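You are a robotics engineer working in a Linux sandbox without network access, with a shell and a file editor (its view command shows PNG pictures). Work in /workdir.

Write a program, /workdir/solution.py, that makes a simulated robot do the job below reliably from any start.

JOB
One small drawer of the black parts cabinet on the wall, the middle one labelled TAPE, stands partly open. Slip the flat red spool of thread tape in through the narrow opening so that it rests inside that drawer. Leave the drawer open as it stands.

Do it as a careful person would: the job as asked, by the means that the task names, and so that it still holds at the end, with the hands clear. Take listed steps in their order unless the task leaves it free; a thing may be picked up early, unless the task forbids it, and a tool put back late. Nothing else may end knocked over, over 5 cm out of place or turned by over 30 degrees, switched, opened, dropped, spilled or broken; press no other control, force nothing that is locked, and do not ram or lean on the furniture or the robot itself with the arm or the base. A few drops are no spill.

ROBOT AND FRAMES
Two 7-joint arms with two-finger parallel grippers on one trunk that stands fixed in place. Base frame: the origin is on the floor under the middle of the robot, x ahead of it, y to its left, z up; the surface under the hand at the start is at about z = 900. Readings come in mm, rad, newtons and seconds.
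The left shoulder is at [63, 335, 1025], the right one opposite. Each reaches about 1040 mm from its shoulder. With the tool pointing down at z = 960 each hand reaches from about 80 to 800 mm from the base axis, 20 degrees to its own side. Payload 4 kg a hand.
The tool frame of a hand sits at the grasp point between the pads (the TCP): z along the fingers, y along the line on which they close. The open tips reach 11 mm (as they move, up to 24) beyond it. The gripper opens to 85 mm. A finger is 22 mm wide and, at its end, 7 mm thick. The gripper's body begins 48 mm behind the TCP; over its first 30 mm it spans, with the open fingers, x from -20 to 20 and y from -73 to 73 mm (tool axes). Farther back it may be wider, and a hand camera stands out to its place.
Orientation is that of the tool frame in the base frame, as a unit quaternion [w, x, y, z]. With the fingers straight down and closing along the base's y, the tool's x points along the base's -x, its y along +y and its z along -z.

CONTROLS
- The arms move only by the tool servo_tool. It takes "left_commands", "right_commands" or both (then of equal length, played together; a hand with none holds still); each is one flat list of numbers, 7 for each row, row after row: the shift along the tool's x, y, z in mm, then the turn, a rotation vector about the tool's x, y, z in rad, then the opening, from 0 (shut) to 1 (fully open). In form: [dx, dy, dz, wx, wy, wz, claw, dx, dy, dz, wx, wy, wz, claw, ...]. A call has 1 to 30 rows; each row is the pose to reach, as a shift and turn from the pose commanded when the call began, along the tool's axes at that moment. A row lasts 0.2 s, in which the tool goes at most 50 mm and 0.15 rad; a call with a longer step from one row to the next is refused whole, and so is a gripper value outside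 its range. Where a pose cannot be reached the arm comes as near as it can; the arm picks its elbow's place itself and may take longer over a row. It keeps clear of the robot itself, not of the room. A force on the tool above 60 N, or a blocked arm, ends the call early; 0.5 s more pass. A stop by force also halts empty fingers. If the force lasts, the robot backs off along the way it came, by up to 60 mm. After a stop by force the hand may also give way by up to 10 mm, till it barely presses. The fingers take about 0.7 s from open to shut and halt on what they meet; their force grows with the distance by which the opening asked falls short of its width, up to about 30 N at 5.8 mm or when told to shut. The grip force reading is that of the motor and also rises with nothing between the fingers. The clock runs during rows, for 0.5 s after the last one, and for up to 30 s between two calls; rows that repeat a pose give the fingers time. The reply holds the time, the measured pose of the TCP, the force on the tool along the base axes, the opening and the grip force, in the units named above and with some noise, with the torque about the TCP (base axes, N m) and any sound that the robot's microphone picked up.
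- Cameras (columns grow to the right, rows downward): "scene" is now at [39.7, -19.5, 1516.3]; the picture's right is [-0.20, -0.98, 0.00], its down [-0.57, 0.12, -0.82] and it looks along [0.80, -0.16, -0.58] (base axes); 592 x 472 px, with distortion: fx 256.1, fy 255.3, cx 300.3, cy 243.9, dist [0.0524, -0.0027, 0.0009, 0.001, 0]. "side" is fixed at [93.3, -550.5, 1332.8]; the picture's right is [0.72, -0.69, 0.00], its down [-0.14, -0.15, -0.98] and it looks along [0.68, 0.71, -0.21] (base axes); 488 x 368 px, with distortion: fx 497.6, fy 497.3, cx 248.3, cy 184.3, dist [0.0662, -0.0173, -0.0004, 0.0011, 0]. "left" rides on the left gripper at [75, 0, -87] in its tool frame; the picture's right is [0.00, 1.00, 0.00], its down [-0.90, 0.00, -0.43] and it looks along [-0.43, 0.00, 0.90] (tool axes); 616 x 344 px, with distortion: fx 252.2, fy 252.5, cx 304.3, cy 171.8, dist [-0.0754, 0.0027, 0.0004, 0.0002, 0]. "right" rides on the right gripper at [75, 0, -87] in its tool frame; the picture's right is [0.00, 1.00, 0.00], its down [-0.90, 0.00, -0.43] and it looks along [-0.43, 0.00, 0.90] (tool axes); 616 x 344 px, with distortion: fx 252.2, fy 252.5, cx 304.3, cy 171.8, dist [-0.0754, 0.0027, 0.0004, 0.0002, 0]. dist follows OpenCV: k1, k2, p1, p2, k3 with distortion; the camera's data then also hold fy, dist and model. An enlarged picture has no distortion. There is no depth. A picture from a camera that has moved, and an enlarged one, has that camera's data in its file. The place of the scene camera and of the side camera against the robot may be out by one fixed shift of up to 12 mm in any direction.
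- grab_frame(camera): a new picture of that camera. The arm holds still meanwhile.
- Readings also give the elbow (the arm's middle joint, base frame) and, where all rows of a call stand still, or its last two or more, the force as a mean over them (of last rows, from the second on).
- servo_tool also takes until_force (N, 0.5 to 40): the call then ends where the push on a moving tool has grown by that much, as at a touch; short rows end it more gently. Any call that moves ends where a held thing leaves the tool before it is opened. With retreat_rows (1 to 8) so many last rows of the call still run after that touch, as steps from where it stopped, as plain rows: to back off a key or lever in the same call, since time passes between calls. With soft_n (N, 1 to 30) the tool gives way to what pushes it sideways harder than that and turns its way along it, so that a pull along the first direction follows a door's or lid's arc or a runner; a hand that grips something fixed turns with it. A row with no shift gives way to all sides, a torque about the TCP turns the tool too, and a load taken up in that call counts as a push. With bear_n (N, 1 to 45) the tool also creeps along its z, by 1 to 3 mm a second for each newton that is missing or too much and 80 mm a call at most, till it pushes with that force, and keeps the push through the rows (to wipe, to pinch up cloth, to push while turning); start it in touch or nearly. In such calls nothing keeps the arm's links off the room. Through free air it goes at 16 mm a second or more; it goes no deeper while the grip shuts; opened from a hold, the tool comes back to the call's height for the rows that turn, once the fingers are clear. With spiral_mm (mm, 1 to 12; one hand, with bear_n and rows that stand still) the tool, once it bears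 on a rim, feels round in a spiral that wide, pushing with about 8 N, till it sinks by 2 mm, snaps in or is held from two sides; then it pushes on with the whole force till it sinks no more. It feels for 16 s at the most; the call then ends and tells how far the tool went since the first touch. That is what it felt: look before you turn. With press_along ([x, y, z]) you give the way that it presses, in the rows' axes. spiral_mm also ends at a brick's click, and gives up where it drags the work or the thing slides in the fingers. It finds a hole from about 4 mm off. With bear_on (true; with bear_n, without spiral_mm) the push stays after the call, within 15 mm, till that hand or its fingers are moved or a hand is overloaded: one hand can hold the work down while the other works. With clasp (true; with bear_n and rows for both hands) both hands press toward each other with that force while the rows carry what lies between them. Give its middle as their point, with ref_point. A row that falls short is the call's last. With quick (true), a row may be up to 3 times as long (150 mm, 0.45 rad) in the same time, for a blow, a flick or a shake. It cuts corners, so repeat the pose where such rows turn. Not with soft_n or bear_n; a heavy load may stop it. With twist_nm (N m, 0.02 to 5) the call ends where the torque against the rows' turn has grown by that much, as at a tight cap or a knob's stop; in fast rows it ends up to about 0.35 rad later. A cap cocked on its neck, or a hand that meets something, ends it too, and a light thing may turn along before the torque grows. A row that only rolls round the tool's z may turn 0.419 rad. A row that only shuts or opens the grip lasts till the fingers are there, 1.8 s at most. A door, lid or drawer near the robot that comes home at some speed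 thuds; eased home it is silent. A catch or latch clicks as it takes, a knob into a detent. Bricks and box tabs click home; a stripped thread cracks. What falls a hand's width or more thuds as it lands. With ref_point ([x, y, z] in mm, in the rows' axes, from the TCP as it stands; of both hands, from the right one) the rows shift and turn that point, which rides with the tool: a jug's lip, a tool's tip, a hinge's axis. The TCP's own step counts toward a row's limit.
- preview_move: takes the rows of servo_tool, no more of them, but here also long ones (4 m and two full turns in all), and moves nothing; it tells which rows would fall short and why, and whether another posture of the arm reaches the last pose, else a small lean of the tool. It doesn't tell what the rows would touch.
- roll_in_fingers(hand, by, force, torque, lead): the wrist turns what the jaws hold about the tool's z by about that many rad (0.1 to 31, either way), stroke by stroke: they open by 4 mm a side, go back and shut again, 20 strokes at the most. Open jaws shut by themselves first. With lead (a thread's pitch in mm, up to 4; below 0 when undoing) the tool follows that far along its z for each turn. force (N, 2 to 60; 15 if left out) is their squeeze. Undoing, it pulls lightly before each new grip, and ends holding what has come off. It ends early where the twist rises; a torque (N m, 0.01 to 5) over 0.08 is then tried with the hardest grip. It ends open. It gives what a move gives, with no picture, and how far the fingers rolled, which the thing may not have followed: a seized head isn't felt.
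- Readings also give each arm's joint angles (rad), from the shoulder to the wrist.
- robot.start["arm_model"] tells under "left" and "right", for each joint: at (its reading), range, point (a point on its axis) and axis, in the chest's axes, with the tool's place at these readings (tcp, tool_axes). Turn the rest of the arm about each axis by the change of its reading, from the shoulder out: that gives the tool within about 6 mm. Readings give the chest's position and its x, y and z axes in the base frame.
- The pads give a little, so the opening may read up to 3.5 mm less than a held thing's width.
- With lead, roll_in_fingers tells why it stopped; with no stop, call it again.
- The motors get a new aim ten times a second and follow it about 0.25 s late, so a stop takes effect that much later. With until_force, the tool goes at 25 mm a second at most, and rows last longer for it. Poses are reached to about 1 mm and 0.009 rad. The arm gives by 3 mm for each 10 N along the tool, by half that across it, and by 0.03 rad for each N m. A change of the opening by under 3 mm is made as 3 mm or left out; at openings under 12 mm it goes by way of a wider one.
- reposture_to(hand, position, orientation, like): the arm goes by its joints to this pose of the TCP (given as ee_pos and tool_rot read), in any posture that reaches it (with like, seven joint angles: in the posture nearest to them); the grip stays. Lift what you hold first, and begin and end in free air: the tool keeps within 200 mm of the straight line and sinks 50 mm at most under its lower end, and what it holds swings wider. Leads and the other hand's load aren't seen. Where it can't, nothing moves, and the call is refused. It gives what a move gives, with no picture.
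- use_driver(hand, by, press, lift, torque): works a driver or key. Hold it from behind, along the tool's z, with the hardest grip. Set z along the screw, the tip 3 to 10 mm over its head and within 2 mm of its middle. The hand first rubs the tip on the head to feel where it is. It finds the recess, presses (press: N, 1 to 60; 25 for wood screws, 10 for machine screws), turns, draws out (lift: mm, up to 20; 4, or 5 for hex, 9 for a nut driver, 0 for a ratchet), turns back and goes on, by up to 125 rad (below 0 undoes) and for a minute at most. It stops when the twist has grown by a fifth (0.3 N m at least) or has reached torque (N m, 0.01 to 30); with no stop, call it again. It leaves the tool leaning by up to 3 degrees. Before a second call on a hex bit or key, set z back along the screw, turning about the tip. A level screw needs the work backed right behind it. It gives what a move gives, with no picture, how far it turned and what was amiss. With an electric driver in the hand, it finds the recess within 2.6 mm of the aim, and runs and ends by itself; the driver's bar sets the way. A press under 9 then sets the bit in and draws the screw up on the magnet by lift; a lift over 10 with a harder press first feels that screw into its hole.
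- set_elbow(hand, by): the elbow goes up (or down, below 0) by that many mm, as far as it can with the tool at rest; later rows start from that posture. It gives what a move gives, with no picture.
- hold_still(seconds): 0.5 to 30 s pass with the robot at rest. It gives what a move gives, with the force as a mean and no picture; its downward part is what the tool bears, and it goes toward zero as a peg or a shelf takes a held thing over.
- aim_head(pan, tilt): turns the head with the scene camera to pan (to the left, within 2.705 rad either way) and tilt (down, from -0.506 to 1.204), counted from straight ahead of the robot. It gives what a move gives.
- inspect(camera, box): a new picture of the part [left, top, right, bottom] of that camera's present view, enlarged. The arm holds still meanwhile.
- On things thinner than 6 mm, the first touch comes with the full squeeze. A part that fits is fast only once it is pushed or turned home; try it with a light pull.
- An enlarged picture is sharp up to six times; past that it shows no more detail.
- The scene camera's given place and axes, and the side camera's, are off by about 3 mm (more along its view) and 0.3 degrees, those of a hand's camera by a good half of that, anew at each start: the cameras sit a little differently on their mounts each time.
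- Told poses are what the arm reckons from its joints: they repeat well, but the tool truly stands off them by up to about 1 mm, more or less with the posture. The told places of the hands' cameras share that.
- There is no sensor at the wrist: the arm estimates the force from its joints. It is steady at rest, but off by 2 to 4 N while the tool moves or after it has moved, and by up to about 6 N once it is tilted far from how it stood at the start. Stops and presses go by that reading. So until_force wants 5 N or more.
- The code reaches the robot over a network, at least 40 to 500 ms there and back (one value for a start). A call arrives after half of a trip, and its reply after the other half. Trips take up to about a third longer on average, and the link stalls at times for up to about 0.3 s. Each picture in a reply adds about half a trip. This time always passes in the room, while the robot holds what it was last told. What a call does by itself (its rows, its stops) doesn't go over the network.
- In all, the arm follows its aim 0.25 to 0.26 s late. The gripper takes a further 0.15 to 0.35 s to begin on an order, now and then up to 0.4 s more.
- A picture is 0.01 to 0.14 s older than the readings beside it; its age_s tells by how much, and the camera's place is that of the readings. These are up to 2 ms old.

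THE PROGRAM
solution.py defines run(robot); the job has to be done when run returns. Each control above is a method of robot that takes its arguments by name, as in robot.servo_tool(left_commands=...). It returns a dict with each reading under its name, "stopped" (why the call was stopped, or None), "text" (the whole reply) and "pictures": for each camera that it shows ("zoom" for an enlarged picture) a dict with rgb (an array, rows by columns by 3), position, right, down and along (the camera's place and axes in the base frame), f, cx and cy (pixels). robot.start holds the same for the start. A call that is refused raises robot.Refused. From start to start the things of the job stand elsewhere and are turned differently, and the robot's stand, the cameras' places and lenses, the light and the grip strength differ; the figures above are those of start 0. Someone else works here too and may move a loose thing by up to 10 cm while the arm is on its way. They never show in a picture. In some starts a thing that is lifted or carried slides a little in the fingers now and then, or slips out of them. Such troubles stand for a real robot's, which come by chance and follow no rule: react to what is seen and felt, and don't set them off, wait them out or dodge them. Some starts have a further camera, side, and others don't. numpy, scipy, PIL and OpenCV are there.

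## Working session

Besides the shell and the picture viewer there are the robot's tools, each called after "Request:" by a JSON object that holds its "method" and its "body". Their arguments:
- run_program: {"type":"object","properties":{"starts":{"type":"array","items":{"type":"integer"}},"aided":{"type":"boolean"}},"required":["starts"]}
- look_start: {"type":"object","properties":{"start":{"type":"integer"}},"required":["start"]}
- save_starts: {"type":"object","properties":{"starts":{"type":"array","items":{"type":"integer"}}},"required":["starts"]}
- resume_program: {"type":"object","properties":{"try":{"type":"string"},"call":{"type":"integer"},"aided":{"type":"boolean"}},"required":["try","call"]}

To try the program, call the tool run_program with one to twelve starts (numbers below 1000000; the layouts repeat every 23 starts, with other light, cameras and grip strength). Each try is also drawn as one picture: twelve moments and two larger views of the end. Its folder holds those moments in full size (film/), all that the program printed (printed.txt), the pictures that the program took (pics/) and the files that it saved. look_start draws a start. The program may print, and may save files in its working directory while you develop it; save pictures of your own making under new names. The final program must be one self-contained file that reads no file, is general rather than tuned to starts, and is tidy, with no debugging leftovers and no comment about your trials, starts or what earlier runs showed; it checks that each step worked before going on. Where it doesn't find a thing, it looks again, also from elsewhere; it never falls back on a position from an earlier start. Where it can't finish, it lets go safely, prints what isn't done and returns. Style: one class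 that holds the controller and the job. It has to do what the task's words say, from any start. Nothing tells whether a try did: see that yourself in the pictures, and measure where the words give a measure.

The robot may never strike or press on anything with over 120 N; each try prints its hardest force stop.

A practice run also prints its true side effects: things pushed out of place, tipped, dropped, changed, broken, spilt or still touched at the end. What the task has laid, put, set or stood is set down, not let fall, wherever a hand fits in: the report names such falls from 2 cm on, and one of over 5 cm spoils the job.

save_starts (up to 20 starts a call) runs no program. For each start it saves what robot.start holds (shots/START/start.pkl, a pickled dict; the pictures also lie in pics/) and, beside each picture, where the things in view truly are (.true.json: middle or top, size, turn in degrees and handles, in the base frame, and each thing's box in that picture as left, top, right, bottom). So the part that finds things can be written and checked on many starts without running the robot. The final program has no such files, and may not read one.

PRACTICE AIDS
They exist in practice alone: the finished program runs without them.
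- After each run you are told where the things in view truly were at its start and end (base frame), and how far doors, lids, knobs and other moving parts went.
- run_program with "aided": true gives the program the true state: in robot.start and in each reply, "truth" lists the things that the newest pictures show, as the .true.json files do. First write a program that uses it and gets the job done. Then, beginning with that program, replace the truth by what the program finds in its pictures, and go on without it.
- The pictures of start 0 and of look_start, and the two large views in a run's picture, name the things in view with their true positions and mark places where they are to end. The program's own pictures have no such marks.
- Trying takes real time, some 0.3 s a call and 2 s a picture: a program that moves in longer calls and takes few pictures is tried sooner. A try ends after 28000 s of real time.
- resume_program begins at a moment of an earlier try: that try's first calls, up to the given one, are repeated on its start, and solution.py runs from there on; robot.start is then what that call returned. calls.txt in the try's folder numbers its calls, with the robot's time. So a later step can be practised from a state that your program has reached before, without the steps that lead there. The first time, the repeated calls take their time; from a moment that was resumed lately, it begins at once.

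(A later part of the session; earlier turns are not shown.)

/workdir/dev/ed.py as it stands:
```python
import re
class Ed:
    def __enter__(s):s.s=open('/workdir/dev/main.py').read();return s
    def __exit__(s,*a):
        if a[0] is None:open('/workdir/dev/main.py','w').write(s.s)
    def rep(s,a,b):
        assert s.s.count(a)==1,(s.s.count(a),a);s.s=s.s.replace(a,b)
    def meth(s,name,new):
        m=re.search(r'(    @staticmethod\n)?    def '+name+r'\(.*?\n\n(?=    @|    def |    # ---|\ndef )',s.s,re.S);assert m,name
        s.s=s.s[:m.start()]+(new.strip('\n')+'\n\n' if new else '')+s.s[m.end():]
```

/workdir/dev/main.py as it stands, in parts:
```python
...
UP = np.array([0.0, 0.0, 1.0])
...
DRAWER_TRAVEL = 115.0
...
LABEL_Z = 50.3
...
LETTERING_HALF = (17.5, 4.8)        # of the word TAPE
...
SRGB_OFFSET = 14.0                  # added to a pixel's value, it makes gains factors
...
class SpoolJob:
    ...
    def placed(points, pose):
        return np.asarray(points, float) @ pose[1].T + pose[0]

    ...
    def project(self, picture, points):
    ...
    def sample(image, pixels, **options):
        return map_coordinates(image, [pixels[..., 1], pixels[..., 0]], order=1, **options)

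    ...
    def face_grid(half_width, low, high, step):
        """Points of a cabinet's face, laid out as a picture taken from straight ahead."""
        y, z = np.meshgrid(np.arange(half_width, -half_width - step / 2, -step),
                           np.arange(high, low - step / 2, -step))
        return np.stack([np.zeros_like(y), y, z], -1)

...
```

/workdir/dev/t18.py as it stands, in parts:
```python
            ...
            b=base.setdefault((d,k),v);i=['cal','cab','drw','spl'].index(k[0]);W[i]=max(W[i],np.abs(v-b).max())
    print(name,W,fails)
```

```bash
cd /workdir/dev; cat > e_.py <<'E'
from ed import Ed
with Ed() as e:
    e.meth('fit_drawer','''
    def fit_drawer(self, picture):
        """How far the drawer stands open, from the lettering of its label, or None."""
        grid = self.face_grid(24, LABEL_Z - 7.6, LABEL_Z + 7.6, 0.4)
        inside = (LETTERING_HALF - np.abs(grid[..., 1:] - (0, LABEL_Z))).min(-1)
        letters = np.clip(inside, -0.7, 0.7)
        letters -= letters.mean()
        rgb = picture["rgb"].astype(np.float32) + SRGB_OFFSET
        paper = cv2.morphologyEx(rgb, cv2.MORPH_CLOSE, np.ones((1, 21), np.uint8))
        ink = (1 - rgb / paper).max(2)
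        outs = np.arange(30, DRAWER_TRAVEL + 8, 0.25)
        scores = [np.mean(letters * self.sample(ink, self.project(
            picture, self.placed(grid - (out, 0, 0), self.cabinet)))) for out in outs]
        return float(outs[np.argmax(scores)]) if max(scores) > 0.02 else None
''')
E
python3 e_.py; cd ..; sed -i 's/^    print(name,W,fails)/    print(name,W,fails)\nprint(np.array([v for k,v in base.items() if k[1][0]=="drw"]))/' dev/t18.py; python3 dev/t18.py; awk 'length>100{print FILENAME": "FNR": "length}' dev/main.py; python3 -m pyflakes dev/main.py 2>&1 | head; sed -n '/-- the job/,$p' dev/main.py
```

```text
plain [0. 0. 0. 0.] []
blue [0.6 0.3 0.2 2. ] []
red [0.4 0.3 0.2 1.6] []
bright [0.6 0.5 0.2 1.6] []
dark [0.2 0.3 0.2 5.6] []
blur [0.1 0.6 0.8 2.8] []
[94.5 94.5 94.  94.5 94.5 94.8 94.8 95.  94.  94.2 94.8 94.8 94.5 94.5 95.  94.5 94.8 94.8 94.2 94.2 94.2 94.2 94.5 94.5]
dev/main.py: 362: 102
dev/main.py: 580: 104
dev/main.py: 657: 101
python3.13: No module named pyflakes
    # ------------------------------------------------------------------ the job

    def prepare(self):
        """Clear the head's view, find the cabinet and turn the nearer hand's camera toward it."""
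        for hand in ("left", "right"):
            position, axes = self.pose(hand)
            shoulder = self.shoulder(hand)
            swing = np.degrees(np.arctan2(*(position - shoulder)[1::-1]))
            aside = np.array([shoulder[0] + 320, 0.95 * shoulder[1], position[2]])
            self.move((aside, self.turn("z", -swing) @ axes), hand=hand)
        self.find_cabinet()
        self.hand = "left" if self.cabinet[0][1] > 40 else "right"

        position, axes = self.pose()
        model = self.robot.start["arm_model"][self.hand]
        sense = -np.sign(model["axis"][6][2] * self.state[self.hand + "_joint angles"][6])
        facing = np.degrees(np.arctan2(axes[1, 0], axes[0, 0]))
        half_turn = sense * (-sense * facing % 360) / 2
        self.home = position + (100, 0, 0), self.tool_axes(65, 0)
        if not (self.move((position + (30, 0, 0), self.turn("z", half_turn) @ axes))
                and self.move(self.home)):
            raise RuntimeError("the hand could not be turned toward the cabinet")
        for view in ((330, 0), (380, 80), (380, -80), (450, 0)):
            self.travel(self.cabinet_view(*view))
            if self.calibrate_camera():
                return
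        raise RuntimeError("the hand's camera could not be checked against the fingers")

    def come_down(self, hover):
        """Go to a pose just over the counter, passing above the things that lie there."""
        points = self.hand_points(self.opening)
        for pose in (self.pose(), hover):
            high = self.backed(pose, 60)
            if pose[0][2] < hover[0][2] + 40 and self.can_grasp(high, points):
                self.travel(high)
        return self.travel(hover)

    def pick(self):
        """Grip the spool and lift it off the counter. Tells whether the hand holds it."""
        def settled(spool):
            return spool[0], UP if abs(spool[1][2]) > np.cos(np.radians(9)) else spool[1]

        if self.opening < FULL_OPENING:
            self.grip(FULL_OPENING)
        spool, picture = self.find_spool()
        middle, axis = settled(spool)
        room = self.free_room(picture, middle, axis)
        grasp = self.plan_grasp(middle, axis, room)
        if grasp is None:
            raise RuntimeError("the spool lies where the hand can't grip it")
        self.rest_spot, self.rest_yaw = self.plan_rest_spot(middle, axis, grasp, room)

        self.opening = APPROACH_OPENING
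        hover = self.hover_pose(grasp)
        if not self.come_down(hover):
            return False
        spool, _ = self.see_spool(middle, axis, 25)
        if spool and np.linalg.norm((spool[0] - middle)[:2]) < 10:
            self.rest_spot[2] += spool[0][2] - middle[2]
            middle, axis = settled(spool)
            grasp = self.grasp_pose(middle, axis, grasp[1])
            hover = self.hover_pose(grasp)
            if self.move(self.between(hover, grasp, 0.5), step=10, guard=10):
                self.move(grasp, step=4, guard=8)
            spool = self.fit_spool(self.look(), middle, axis, 6)
            if spool and np.linalg.norm(self.pose()[0] - grasp[0]) < 5:
                self.grip(HOLD_OPENING)
                self.held = self.local(middle, self.pose()), axis @ self.pose()[1]
                if not self.grips_spool():
                    self.let_go(APPROACH_OPENING)
        self.move(hover, step=12)
        return self.held is not None and self.check_hold()

    def let_go(self, opening):
        self.grip(opening)
        self.held = None

    def rest_pose(self):
        """The pose that lays the held spool on its rest spot, flat or nearly so."""
        middle, axis = self.held
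        flat = np.degrees(np.arctan2(-axis[2], axis[0])) % 180
        points = self.moving_points(APPROACH_OPENING, self.held)
        for pitch in np.arange(np.clip(flat, LAY_DOWN_PITCH, 95), 22, -3):
            axes = self.tool_axes(pitch, self.rest_yaw)
            position = self.rest_spot - axes @ middle
            position[2] = self.rest_spot[2] - SPOOL_HALF - (points @ axes[2]).min()
            if self.can_grasp((position, axes), points):
                break
        return position, axes

    def lay_down(self):
        """Lay the spool back on the counter and lift the hand off it."""
        self.come_down(self.hover_pose(self.rest_pose()))
        if not self.check_hold():
            return
        rest = self.rest_pose()
        for guard in (6, 9):
            self.move(rest, step=4, guard=guard)
            if self.pose()[0][2] - rest[0][2] < GENTLE_GAP:
                break
        self.let_go(APPROACH_OPENING)
        self.move(self.hover_pose(self.pose()), step=12)

    def has_slid(self, held):
        """Whether the spool has moved in the fingers since it sat as in held."""
        apart, _ = cKDTree(self.spool_points(*held)).query(self.spool_points(*self.held))
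        return apart.max() > 2.8

    def place(self, margin):
        """Carry the spool into the drawer. False if it was laid down for a better grip instead."""
        for _ in range(5):
            planned = self.held
            path, gap = self.plan_release(planned, margin)
            if gap > (self.gentle_gap if self.regrips < REGRIPS else LARGEST_GAP):
                break
            arrived = self.travel(path[0])
            if self.check_hold() and arrived and not self.has_slid(planned):
                self.lower_in(path, planned)
            if not self.held:
                return True
        self.regrips += 1
        self.lay_down()
        return False

    def lower_in(self, path, planned):
        """Follow the path into the drawer, let go if all is as planned, and come back."""
        before, above, entry, almost, release = path
        if (self.move(above, step=20) and self.move(entry, step=8, guard=8)
                and self.check_hold() and not self.has_slid(planned)):
            if self.move(almost, step=4, guard=7):
                self.move(release, step=2, guard=6)
            if np.linalg.norm(self.pose()[0] - release[0]) < 10:
                self.set_down = self.grips_spool()
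                self.let_go(RELEASE_OPENING)
            self.move(entry, step=6)
        self.move(above, step=10)
        if self.held:
            self.move(before, step=20)
            self.check_hold()

    def work(self):
        self.prepare()
        self.measure_cabinet()
        stood_open = self.drawer_out
        self.plan_hold()
        for attempt in range(ATTEMPTS):
            if not self.held and not self.pick():
                continue
            self.set_down = False
            if self.place(DRAWER_MARGIN + 0.2 * attempt) and self.spool_in_drawer():
                break
        else:
            raise RuntimeError("the spool could not be brought into the drawer")
        self.travel(self.cabinet_view(250))
        stands_open = self.fit_drawer(self.look())
        self.travel(self.home)
        if stands_open is None or abs(stands_open - stood_open) > 5:
            print("The spool rests in the TAPE drawer, but the drawer may not stand as it did.")
        elif not self.set_down:
            print("The spool rests in the TAPE drawer, but it slipped in and was not set down.")
        else:
            print("Done: the spool rests in the TAPE drawer, which stands open as it did.")

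    def run(self):
        try:
            self.work()
        except (RuntimeError, self.robot.Refused) as trouble:
            print(f"Not done: the spool is not known to rest in the TAPE drawer; {trouble}.")
            if self.held:
                self.lay_down()
            if self.home:
                self.travel(self.home)


def run(robot):
    SpoolJob(robot).run()
```

```bash
cd /workdir/dev; cat > e_.py <<'E'
from ed import Ed
with Ed() as e:
    e.rep("before = above[0] - 70 * into, above[1]","before = above[0] - 70 * into + 15 * UP, above[1]")
    e.rep('''            rise = self.sample(grey, line + 0.75 * normals) - self.sample(grey, line - 0.75 * normals)
''','''            rise = (self.sample(grey, line + 0.75 * normals)
                    - self.sample(grey, line - 0.75 * normals))
''')
    e.rep('''        down, right = (1000 * np.hypot(1.2, scale) * slope for slope in np.gradient(patch, axis=(0, 1)))
''','''        down, right = np.gradient(1000 * np.hypot(1.2, scale) * patch, axis=(0, 1))
''')
    e.rep('''"""A function that tells how far points are, seen from above, from the spool's neighbours."""''','''"""A function that tells how far points are from the spool's neighbours, in plan view."""''')
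E
python3 e_.py; cd ..; cp dev/main.py solution.py; awk 'length>100' solution.py; python3 - <<'E'
import re
s=open('/workdir/solution.py').read();compile(s,'s','exec')
print([n for n in re.findall(r'def (\w+)',s)+re.findall(r'\b[A-Z][A-Z_]{3,}\b',s) if len(re.findall(r'\b'+n+r'\b',s))<2])
E
```

```text
['__init__', 'INTER_CUBIC', 'BORDER_REPLICATE', 'DIST_MASK_PRECISE', 'CC_STAT_AREA']
```

Request:
{"method": "run_program", "body": {"starts": [12,13,14,15,16,17,18,19,20,21,22]}}

```text
start 12: the program ran to its end; ended at 99 s after 68 calls; force stops 0; side effects: thread tape spool was let fall 3 cm into its place; picture: runs/014_start12/film.png
truly, at the start (base frame, mm): thread tape spool middle [779.0, 135.0, 907.0], turned -15.0 degrees; tape drawer tray top [903.0, 4.0, 1095.0], turned -90.0 degrees; scrubbing brush middle [560.0, -97.0, 942.0], turned -87.0 degrees; toothbrush middle [635.0, -130.0, 908.0], turned -86.0 degrees
truly, at the end (base frame, mm): thread tape spool middle [921.0, 11.0, 1102.0], turned -37.0 degrees; tape drawer tray top [903.0, 4.0, 1095.0], turned -90.0 degrees; scrubbing brush middle [560.0, -97.0, 942.0], turned -87.0 degrees; rag middle [642.0, 304.0, 912.0], its own corners [[659.0, 339.0, 903.0], [788.0, 271.0, 903.0], [553.0, 174.0, 907.0], [543.0, 427.0, 908.0]], 63% lying open; toothbrush middle [635.0, -130.0, 908.0], turned -86.0 degrees
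truly, parts that move: tape drawer slides from 0 (shut) to 115 (open) mm: 95 at the start, 95 to 95 on the way, 95 at the end; o-rings drawer slides from 0 (shut) to 115 (open) mm: 0 at the start, 0 to 0 on the way, 0 at the end; washers drawer slides from 0 (shut) to 115 (open) mm: 0 at the start, 0 to 0 on the way, 0 at the end; aerators drawer slides from 0 (shut) to 115 (open) mm: 0 at the start, 0 to 0 on the way, 0 at the end; screws drawer slides from 0 (shut) to 115 (open) mm: -0 at the start, -0 to -0 on the way, -0 at the end; seats drawer slides from 0 (shut) to 115 (open) mm: 0 at the start, 0 to 0 on the way, 0 at the end; elbows drawer slides from 0 (shut) to 115 (open) mm: 0 at the start, 0 to 0 on the way, 0 at the end; soap dispenser pump slides from 0 (shut) to 13 (open) mm: -0 at the start, -0 to -0 on the way, -0 at the end
Done: the spool rests in the TAPE drawer, which stands open as it did.

start 13: the program ran to its end; ended at 72 s after 45 calls; force stops 0; side effects: none; picture: runs/014_start13/film.png
truly, at the start (base frame, mm): thread tape spool middle [745.0, 38.0, 907.0], turned -90.0 degrees; scrubbing brush middle [610.0, -97.0, 942.0], turned -87.0 degrees
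truly, at the end (base frame, mm): thread tape spool middle [971.0, 5.0, 1102.0], turned 164.0 degrees; tape drawer tray top [953.0, 4.0, 1095.0], turned -90.0 degrees; scrubbing brush middle [610.0, -97.0, 942.0], turned -87.0 degrees
truly, parts that move: tape drawer slides from 0 (shut) to 115 (open) mm: 95 at the start, 95 to 95 on the way, 95 at the end; o-rings drawer slides from 0 (shut) to 115 (open) mm: 0 at the start, 0 to 0 on the way, 0 at the end; washers drawer slides from 0 (shut) to 115 (open) mm: 0 at the start, 0 to 0 on the way, 0 at the end; aerators drawer slides from 0 (shut) to 115 (open) mm: 0 at the start, 0 to 0 on the way, 0 at the end; screws drawer slides from 0 (shut) to 115 (open) mm: 0 at the start, 0 to 0 on the way, 0 at the end; nuts drawer slides from 0 (shut) to 115 (open) mm: 0 at the start, 0 to 0 on the way, 0 at the end; elbows drawer slides from 0 (shut) to 115 (open) mm: 0 at the start, 0 to 0 on the way, 0 at the end; seats drawer slides from 0 (shut) to 115 (open) mm: 0 at the start, 0 to 0 on the way, 0 at the end
Done: the spool rests in the TAPE drawer, which stands open as it did.

start 14: the program ran to its end; ended at 75 s after 44 calls; force stops 0; side effects: none; picture: runs/014_start14/film.png
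truly, at the start (base frame, mm): thread tape spool middle [702.0, 27.0, 907.0], turned 135.0 degrees; tape drawer tray top [953.0, -46.0, 1095.0], turned -90.0 degrees; scrubbing brush middle [610.0, -147.0, 942.0], turned -87.0 degrees
truly, at the end (base frame, mm): thread tape spool middle [974.0, -38.0, 1102.0], turned 118.0 degrees; tape drawer tray top [953.0, -46.0, 1095.0], turned -90.0 degrees; scrubbing brush middle [610.0, -147.0, 942.0], turned -87.0 degrees; toothbrush middle [685.0, -180.0, 908.0], turned -86.0 degrees
truly, parts that move: tape drawer slides from 0 (shut) to 115 (open) mm: 95 at the start, 95 to 95 on the way, 95 at the end; o-rings drawer slides from 0 (shut) to 115 (open) mm: 0 at the start, 0 to 0 on the way, 0 at the end; aerators drawer slides from 0 (shut) to 115 (open) mm: 0 at the start, 0 to 0 on the way, 0 at the end; washers drawer slides from 0 (shut) to 115 (open) mm: 0 at the start, 0 to 0 on the way, 0 at the end; top left unit drawer slides from 0 (shut) to 495 (open) mm: 0 at the start, 0 to 0 on the way, 0 at the end; elbows drawer slides from 0 (shut) to 115 (open) mm: 0 at the start, 0 to 0 on the way, 0 at the end; screws drawer slides from 0 (shut) to 115 (open) mm: -0 at the start, -0 to -0 on the way, -0 at the end; seats drawer slides from 0 (shut) to 115 (open) mm: 0 at the start, 0 to 0 on the way, 0 at the end
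Done: the spool rests in the TAPE drawer, which stands open as it did.

start 15: the program ran to its end; ended at 72 s after 45 calls; force stops 0; side effects: none; picture: runs/014_start15/film.png
truly, at the start (base frame, mm): thread tape spool middle [513.0, 77.0, 907.0], turned 62.0 degrees; tape drawer tray top [853.0, -46.0, 1095.0], turned -90.0 degrees; scrubbing brush middle [510.0, -147.0, 942.0], turned -87.0 degrees; toothbrush middle [585.0, -180.0, 908.0], turned -86.0 degrees; rag middle [592.0, 254.0, 912.0], its own corners [[609.0, 289.0, 903.0], [738.0, 221.0, 903.0], [503.0, 124.0, 907.0], [493.0, 377.0, 908.0]], 63% lying open
truly, at the end (base frame, mm): thread tape spool middle [855.0, -41.0, 1102.0], turned 25.0 degrees; tape drawer tray top [853.0, -46.0, 1095.0], turned -90.0 degrees; scrubbing brush middle [510.0, -147.0, 942.0], turned -87.0 degrees; toothbrush middle [585.0, -180.0, 908.0], turned -86.0 degrees; rag middle [592.0, 254.0, 912.0], its own corners [[609.0, 289.0, 903.0], [738.0, 221.0, 903.0], [503.0, 124.0, 907.0], [493.0, 377.0, 908.0]], 63% lying open; sink stopper middle [675.0, -215.0, 913.0], turned -90.0 degrees; sponge middle [665.0, -110.0, 916.0]
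truly, parts that move: tape drawer slides from 0 (shut) to 115 (open) mm: 95 at the start, 95 to 95 on the way, 95 at the end; o-rings drawer slides from 0 (shut) to 115 (open) mm: 0 at the start, 0 to 0 on the way, 0 at the end; aerators drawer slides from 0 (shut) to 115 (open) mm: 0 at the start, 0 to 0 on the way, 0 at the end; washers drawer slides from 0 (shut) to 115 (open) mm: 0 at the start, 0 to 0 on the way, 0 at the end; nuts drawer slides from 0 (shut) to 115 (open) mm: 0 at the start, 0 to 0 on the way, 0 at the end; screws drawer slides from 0 (shut) to 115 (open) mm: -0 at the start, -0 to -0 on the way, -0 at the end; elbows drawer slides from 0 (shut) to 115 (open) mm: 0 at the start, 0 to 0 on the way, 0 at the end; soap dispenser pump slides from 0 (shut) to 13 (open) mm: -0 at the start, -0 to -0 on the way, -0 at the end
Done: the spool rests in the TAPE drawer, which stands open as it did.

start 16: the program ran to its end; ended at 68 s after 47 calls; force stops 0; side effects: none; picture: runs/014_start16/film.png
truly, at the start (base frame, mm): thread tape spool middle [796.0, 28.0, 907.0], turned -97.0 degrees; tape drawer tray top [903.0, -46.0, 1095.0], turned -90.0 degrees; scrubbing brush middle [560.0, -147.0, 942.0], turned -87.0 degrees
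truly, at the end (base frame, mm): thread tape spool middle [914.0, -50.0, 1102.0], turned -117.0 degrees; tape drawer tray top [903.0, -46.0, 1095.0], turned -90.0 degrees; scrubbing brush middle [560.0, -147.0, 942.0], turned -87.0 degrees; toothbrush middle [635.0, -180.0, 908.0], turned -86.0 degrees; rag middle [642.0, 254.0, 912.0], its own corners [[659.0, 289.0, 903.0], [788.0, 221.0, 903.0], [553.0, 124.0, 907.0], [543.0, 377.0, 908.0]], 63% lying open; sink stopper middle [725.0, -215.0, 913.0], turned -90.0 degrees
truly, parts that move: tape drawer slides from 0 (shut) to 115 (open) mm: 95 at the start, 95 to 95 on the way, 95 at the end; o-rings drawer slides from 0 (shut) to 115 (open) mm: 0 at the start, 0 to 0 on the way, 0 at the end; washers drawer slides from 0 (shut) to 115 (open) mm: 0 at the start, 0 to 0 on the way, 0 at the end; aerators drawer slides from 0 (shut) to 115 (open) mm: 0 at the start, 0 to 0 on the way, 0 at the end; screws drawer slides from 0 (shut) to 115 (open) mm: -0 at the start, -0 to -0 on the way, -0 at the end; elbows drawer slides from 0 (shut) to 115 (open) mm: 0 at the start, 0 to 0 on the way, 0 at the end; seats drawer slides from 0 (shut) to 115 (open) mm: 0 at the start, 0 to 0 on the way, 0 at the end; soap dispenser pump slides from 0 (shut) to 13 (open) mm: -0 at the start, -0 to -0 on the way, -0 at the end
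Done: the spool rests in the TAPE drawer, which stands open as it did.

start 17: the program ran to its end; ended at 62 s after 44 calls; force stops 0; side effects: thread tape spool was let fall 2 cm into its place; picture: runs/014_start17/film.png
truly, at the start (base frame, mm): thread tape spool middle [638.0, 39.0, 907.0], turned -172.0 degrees; tape drawer tray top [903.0, 4.0, 1095.0], turned -90.0 degrees; scrubbing brush middle [560.0, -97.0, 942.0], turned -87.0 degrees
truly, at the end (base frame, mm): thread tape spool middle [929.0, 12.0, 1102.0], turned 178.0 degrees; tape drawer tray top [903.0, 4.0, 1095.0], turned -90.0 degrees; scrubbing brush middle [560.0, -97.0, 942.0], turned -87.0 degrees; rag middle [642.0, 304.0, 912.0], its own corners [[659.0, 339.0, 903.0], [788.0, 271.0, 903.0], [553.0, 174.0, 907.0], [543.0, 427.0, 908.0]], 63% lying open; toothbrush middle [635.0, -130.0, 908.0], turned -86.0 degrees
truly, parts that move: tape drawer slides from 0 (shut) to 115 (open) mm: 95 at the start, 95 to 95 on the way, 95 at the end; o-rings drawer slides from 0 (shut) to 115 (open) mm: 0 at the start, 0 to 0 on the way, 0 at the end; washers drawer slides from 0 (shut) to 115 (open) mm: 0 at the start, 0 to 0 on the way, 0 at the end; aerators drawer slides from 0 (shut) to 115 (open) mm: 0 at the start, 0 to 0 on the way, 0 at the end; screws drawer slides from 0 (shut) to 115 (open) mm: -0 at the start, -0 to -0 on the way, -0 at the end; nuts drawer slides from 0 (shut) to 115 (open) mm: 0 at the start, 0 to 0 on the way, 0 at the end; elbows drawer slides from 0 (shut) to 115 (open) mm: 0 at the start, 0 to 0 on the way, 0 at the end; seats drawer slides from 0 (shut) to 115 (open) mm: 0 at the start, 0 to 0 on the way, 0 at the end
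Done: the spool rests in the TAPE drawer, which stands open as it did.

start 18: the program ran to its end; ended at 79 s after 45 calls; force stops 0; side effects: none; picture: runs/014_start18/film.png
truly, at the start (base frame, mm): thread tape spool middle [501.0, 52.0, 907.0], turned 73.0 degrees; tape drawer tray top [853.0, -46.0, 1095.0], turned -90.0 degrees; scrubbing brush middle [510.0, -147.0, 942.0], turned -87.0 degrees; toothbrush middle [585.0, -180.0, 908.0], turned -86.0 degrees; rag middle [592.0, 254.0, 912.0], its own corners [[609.0, 289.0, 903.0], [738.0, 221.0, 903.0], [503.0, 124.0, 907.0], [493.0, 377.0, 908.0]], 63% lying open
truly, at the end (base frame, mm): thread tape spool middle [857.0, -45.0, 1102.0], turned 41.0 degrees; tape drawer tray top [853.0, -46.0, 1095.0], turned -90.0 degrees; scrubbing brush middle [510.0, -147.0, 942.0], turned -87.0 degrees; toothbrush middle [585.0, -180.0, 908.0], turned -86.0 degrees; rag middle [592.0, 254.0, 912.0], its own corners [[609.0, 289.0, 903.0], [738.0, 221.0, 903.0], [503.0, 124.0, 907.0], [493.0, 377.0, 908.0]], 63% lying open; sink stopper middle [675.0, -215.0, 913.0], turned -90.0 degrees; sponge middle [665.0, -110.0, 916.0]
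truly, parts that move: tape drawer slides from 0 (shut) to 115 (open) mm: 95 at the start, 95 to 95 on the way, 95 at the end; o-rings drawer slides from 0 (shut) to 115 (open) mm: 0 at the start, 0 to 0 on the way, 0 at the end; washers drawer slides from 0 (shut) to 115 (open) mm: 0 at the start, 0 to 0 on the way, 0 at the end; aerators drawer slides from 0 (shut) to 115 (open) mm: 0 at the start, 0 to 0 on the way, 0 at the end; screws drawer slides from 0 (shut) to 115 (open) mm: -0 at the start, -0 to -0 on the way, -0 at the end; elbows drawer slides from 0 (shut) to 115 (open) mm: 0 at the start, 0 to 0 on the way, 0 at the end; soap dispenser pump slides from 0 (shut) to 13 (open) mm: -0 at the start, -0 to -0 on the way, -0 at the end; nuts drawer slides from 0 (shut) to 115 (open) mm: 0 at the start, 0 to 0 on the way, 0 at the end
Done: the spool rests in the TAPE drawer, which stands open as it did.

start 19: the program ran to its end; ended at 66 s after 44 calls; force stops 0; side effects: none; picture: runs/014_start19/film.png
truly, at the start (base frame, mm): thread tape spool middle [648.0, 49.0, 907.0], turned 162.0 degrees; tape drawer tray top [903.0, 4.0, 1095.0], turned -90.0 degrees; scrubbing brush middle [560.0, -97.0, 942.0], turned -87.0 degrees; toothbrush middle [635.0, -130.0, 908.0], turned -86.0 degrees
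truly, at the end (base frame, mm): thread tape spool middle [924.0, 8.0, 1102.0], turned 101.0 degrees; tape drawer tray top [903.0, 4.0, 1095.0], turned -90.0 degrees; scrubbing brush middle [560.0, -97.0, 942.0], turned -87.0 degrees; rag middle [642.0, 304.0, 912.0], its own corners [[659.0, 339.0, 903.0], [788.0, 271.0, 903.0], [553.0, 174.0, 907.0], [543.0, 427.0, 908.0]], 63% lying open; toothbrush middle [635.0, -130.0, 908.0], turned -86.0 degrees
truly, parts that move: tape drawer slides from 0 (shut) to 115 (open) mm: 95 at the start, 95 to 95 on the way, 95 at the end; o-rings drawer slides from 0 (shut) to 115 (open) mm: 0 at the start, 0 to 0 on the way, 0 at the end; aerators drawer slides from 0 (shut) to 115 (open) mm: 0 at the start, 0 to 0 on the way, 0 at the end; washers drawer slides from 0 (shut) to 115 (open) mm: 0 at the start, 0 to 0 on the way, 0 at the end; nuts drawer slides from 0 (shut) to 115 (open) mm: 0 at the start, 0 to 0 on the way, 0 at the end; screws drawer slides from 0 (shut) to 115 (open) mm: -0 at the start, -0 to -0 on the way, -0 at the end; elbows drawer slides from 0 (shut) to 115 (open) mm: 0 at the start, 0 to 0 on the way, 0 at the end; top left unit drawer slides from 0 (shut) to 495 (open) mm: 0 at the start, 0 to 0 on the way, 0 at the end
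Done: the spool rests in the TAPE drawer, which stands open as it did.

start 20: the program ran to its end; ended at 81 s after 44 calls; force stops 0; side effects: none; picture: runs/014_start20/film.png
truly, at the start (base frame, mm): thread tape spool middle [715.0, -3.0, 907.0], turned -28.0 degrees; tape drawer tray top [953.0, -46.0, 1095.0], turned -90.0 degrees; scrubbing brush middle [610.0, -147.0, 942.0], turned -87.0 degrees
truly, at the end (base frame, mm): thread tape spool middle [974.0, -35.0, 1102.0], turned -55.0 degrees; tape drawer tray top [953.0, -46.0, 1095.0], turned -90.0 degrees; scrubbing brush middle [610.0, -147.0, 942.0], turned -87.0 degrees; toothbrush middle [685.0, -180.0, 908.0], turned -86.0 degrees
truly, parts that move: tape drawer slides from 0 (shut) to 115 (open) mm: 95 at the start, 95 to 95 on the way, 95 at the end; o-rings drawer slides from 0 (shut) to 115 (open) mm: 0 at the start, 0 to 0 on the way, 0 at the end; washers drawer slides from 0 (shut) to 115 (open) mm: 0 at the start, 0 to 0 on the way, 0 at the end; aerators drawer slides from 0 (shut) to 115 (open) mm: 0 at the start, 0 to 0 on the way, 0 at the end; top left unit drawer slides from 0 (shut) to 495 (open) mm: 0 at the start, 0 to 0 on the way, 0 at the end; elbows drawer slides from 0 (shut) to 115 (open) mm: 0 at the start, 0 to 0 on the way, 0 at the end; screws drawer slides from 0 (shut) to 115 (open) mm: -0 at the start, -0 to -0 on the way, -0 at the end; seats drawer slides from 0 (shut) to 115 (open) mm: 0 at the start, 0 to 0 on the way, 0 at the end
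Done: the spool rests in the TAPE drawer, which stands open as it did.

start 21: the program ran to its end; ended at 78 s after 46 calls; force stops 0; side effects: none; picture: runs/014_start21/film.png
truly, at the start (base frame, mm): thread tape spool middle [769.0, 62.0, 907.0], turned -96.0 degrees; scrubbing brush middle [610.0, -147.0, 942.0], turned -87.0 degrees
truly, at the end (base frame, mm): thread tape spool middle [968.0, -40.0, 1102.0], turned -109.0 degrees; tape drawer tray top [953.0, -46.0, 1095.0], turned -90.0 degrees; scrubbing brush middle [610.0, -147.0, 942.0], turned -87.0 degrees; toothbrush middle [685.0, -180.0, 908.0], turned -86.0 degrees
truly, parts that move: tape drawer slides from 0 (shut) to 115 (open) mm: 95 at the start, 95 to 95 on the way, 95 at the end; o-rings drawer slides from 0 (shut) to 115 (open) mm: 0 at the start, 0 to 0 on the way, 0 at the end; washers drawer slides from 0 (shut) to 115 (open) mm: 0 at the start, 0 to 0 on the way, 0 at the end; aerators drawer slides from 0 (shut) to 115 (open) mm: 0 at the start, 0 to 0 on the way, 0 at the end; screws drawer slides from 0 (shut) to 115 (open) mm: -0 at the start, -0 to -0 on the way, -0 at the end; nuts drawer slides from 0 (shut) to 115 (open) mm: 0 at the start, 0 to 0 on the way, 0 at the end; elbows drawer slides from 0 (shut) to 115 (open) mm: 0 at the start, 0 to 0 on the way, 0 at the end; soap dispenser pump slides from 0 (shut) to 13 (open) mm: -0 at the start, -0 to -0 on the way, -0 at the end
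Done: the spool rests in the TAPE drawer, which stands open as it did.

start 22: the program ran to its end; ended at 68 s after 45 calls; force stops 0; side effects: none; picture: runs/014_start22/film.png
truly, at the start (base frame, mm): thread tape spool middle [705.0, 94.0, 907.0], turned -91.0 degrees; scrubbing brush middle [510.0, -97.0, 942.0], turned -87.0 degrees; toothbrush middle [585.0, -130.0, 908.0], turned -86.0 degrees; rag middle [592.0, 304.0, 912.0], its own corners [[609.0, 339.0, 903.0], [738.0, 271.0, 903.0], [503.0, 174.0, 907.0], [493.0, 427.0, 908.0]], 63% lying open
truly, at the end (base frame, mm): thread tape spool middle [858.0, 5.0, 1102.0], turned -113.0 degrees; tape drawer tray top [853.0, 4.0, 1095.0], turned -90.0 degrees; scrubbing brush middle [510.0, -97.0, 942.0], turned -87.0 degrees; rag middle [592.0, 304.0, 912.0], its own corners [[609.0, 339.0, 903.0], [738.0, 271.0, 903.0], [503.0, 174.0, 907.0], [493.0, 427.0, 908.0]], 63% lying open; toothbrush middle [585.0, -130.0, 908.0], turned -86.0 degrees; sink stopper middle [675.0, -165.0, 913.0], turned -90.0 degrees
truly, parts that move: tape drawer slides from 0 (shut) to 115 (open) mm: 95 at the start, 95 to 95 on the way, 95 at the end; o-rings drawer slides from 0 (shut) to 115 (open) mm: 0 at the start, 0 to 0 on the way, 0 at the end; washers drawer slides from 0 (shut) to 115 (open) mm: 0 at the start, 0 to 0 on the way, 0 at the end; aerators drawer slides from 0 (shut) to 115 (open) mm: 0 at the start, 0 to 0 on the way, 0 at the end; screws drawer slides from 0 (shut) to 115 (open) mm: -0 at the start, -0 to -0 on the way, -0 at the end; elbows drawer slides from 0 (shut) to 115 (open) mm: 0 at the start, 0 to 0 on the way, 0 at the end; seats drawer slides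 from 0 (shut) to 115 (open) mm: 0 at the start, 0 to 0 on the way, 0 at the end; soap dispenser pump slides from 0 (shut) to 13 (open) mm: -0 at the start, -0 to -0 on the way, -0 at the end
Done: the spool rests in the TAPE drawer, which stands open as it did.
```

```bash
cd /workdir && cmp solution.py dev/main.py && echo same && python -c "import ast,sys; ast.parse(open('solution.py').read()); print('parses')" && wc -l solution.py && ls runs | tail -15 && ls runs/014_start13
```

```text
same
parses
997 solution.py
013_start10
013_start11
013_start5
013_start6
014_start12
014_start13
014_start14
014_start15
014_start16
014_start17
014_start18
014_start19
014_start20
014_start21
014_start22
calls.txt
film
film.png
pics
printed.txt
solution.py
```

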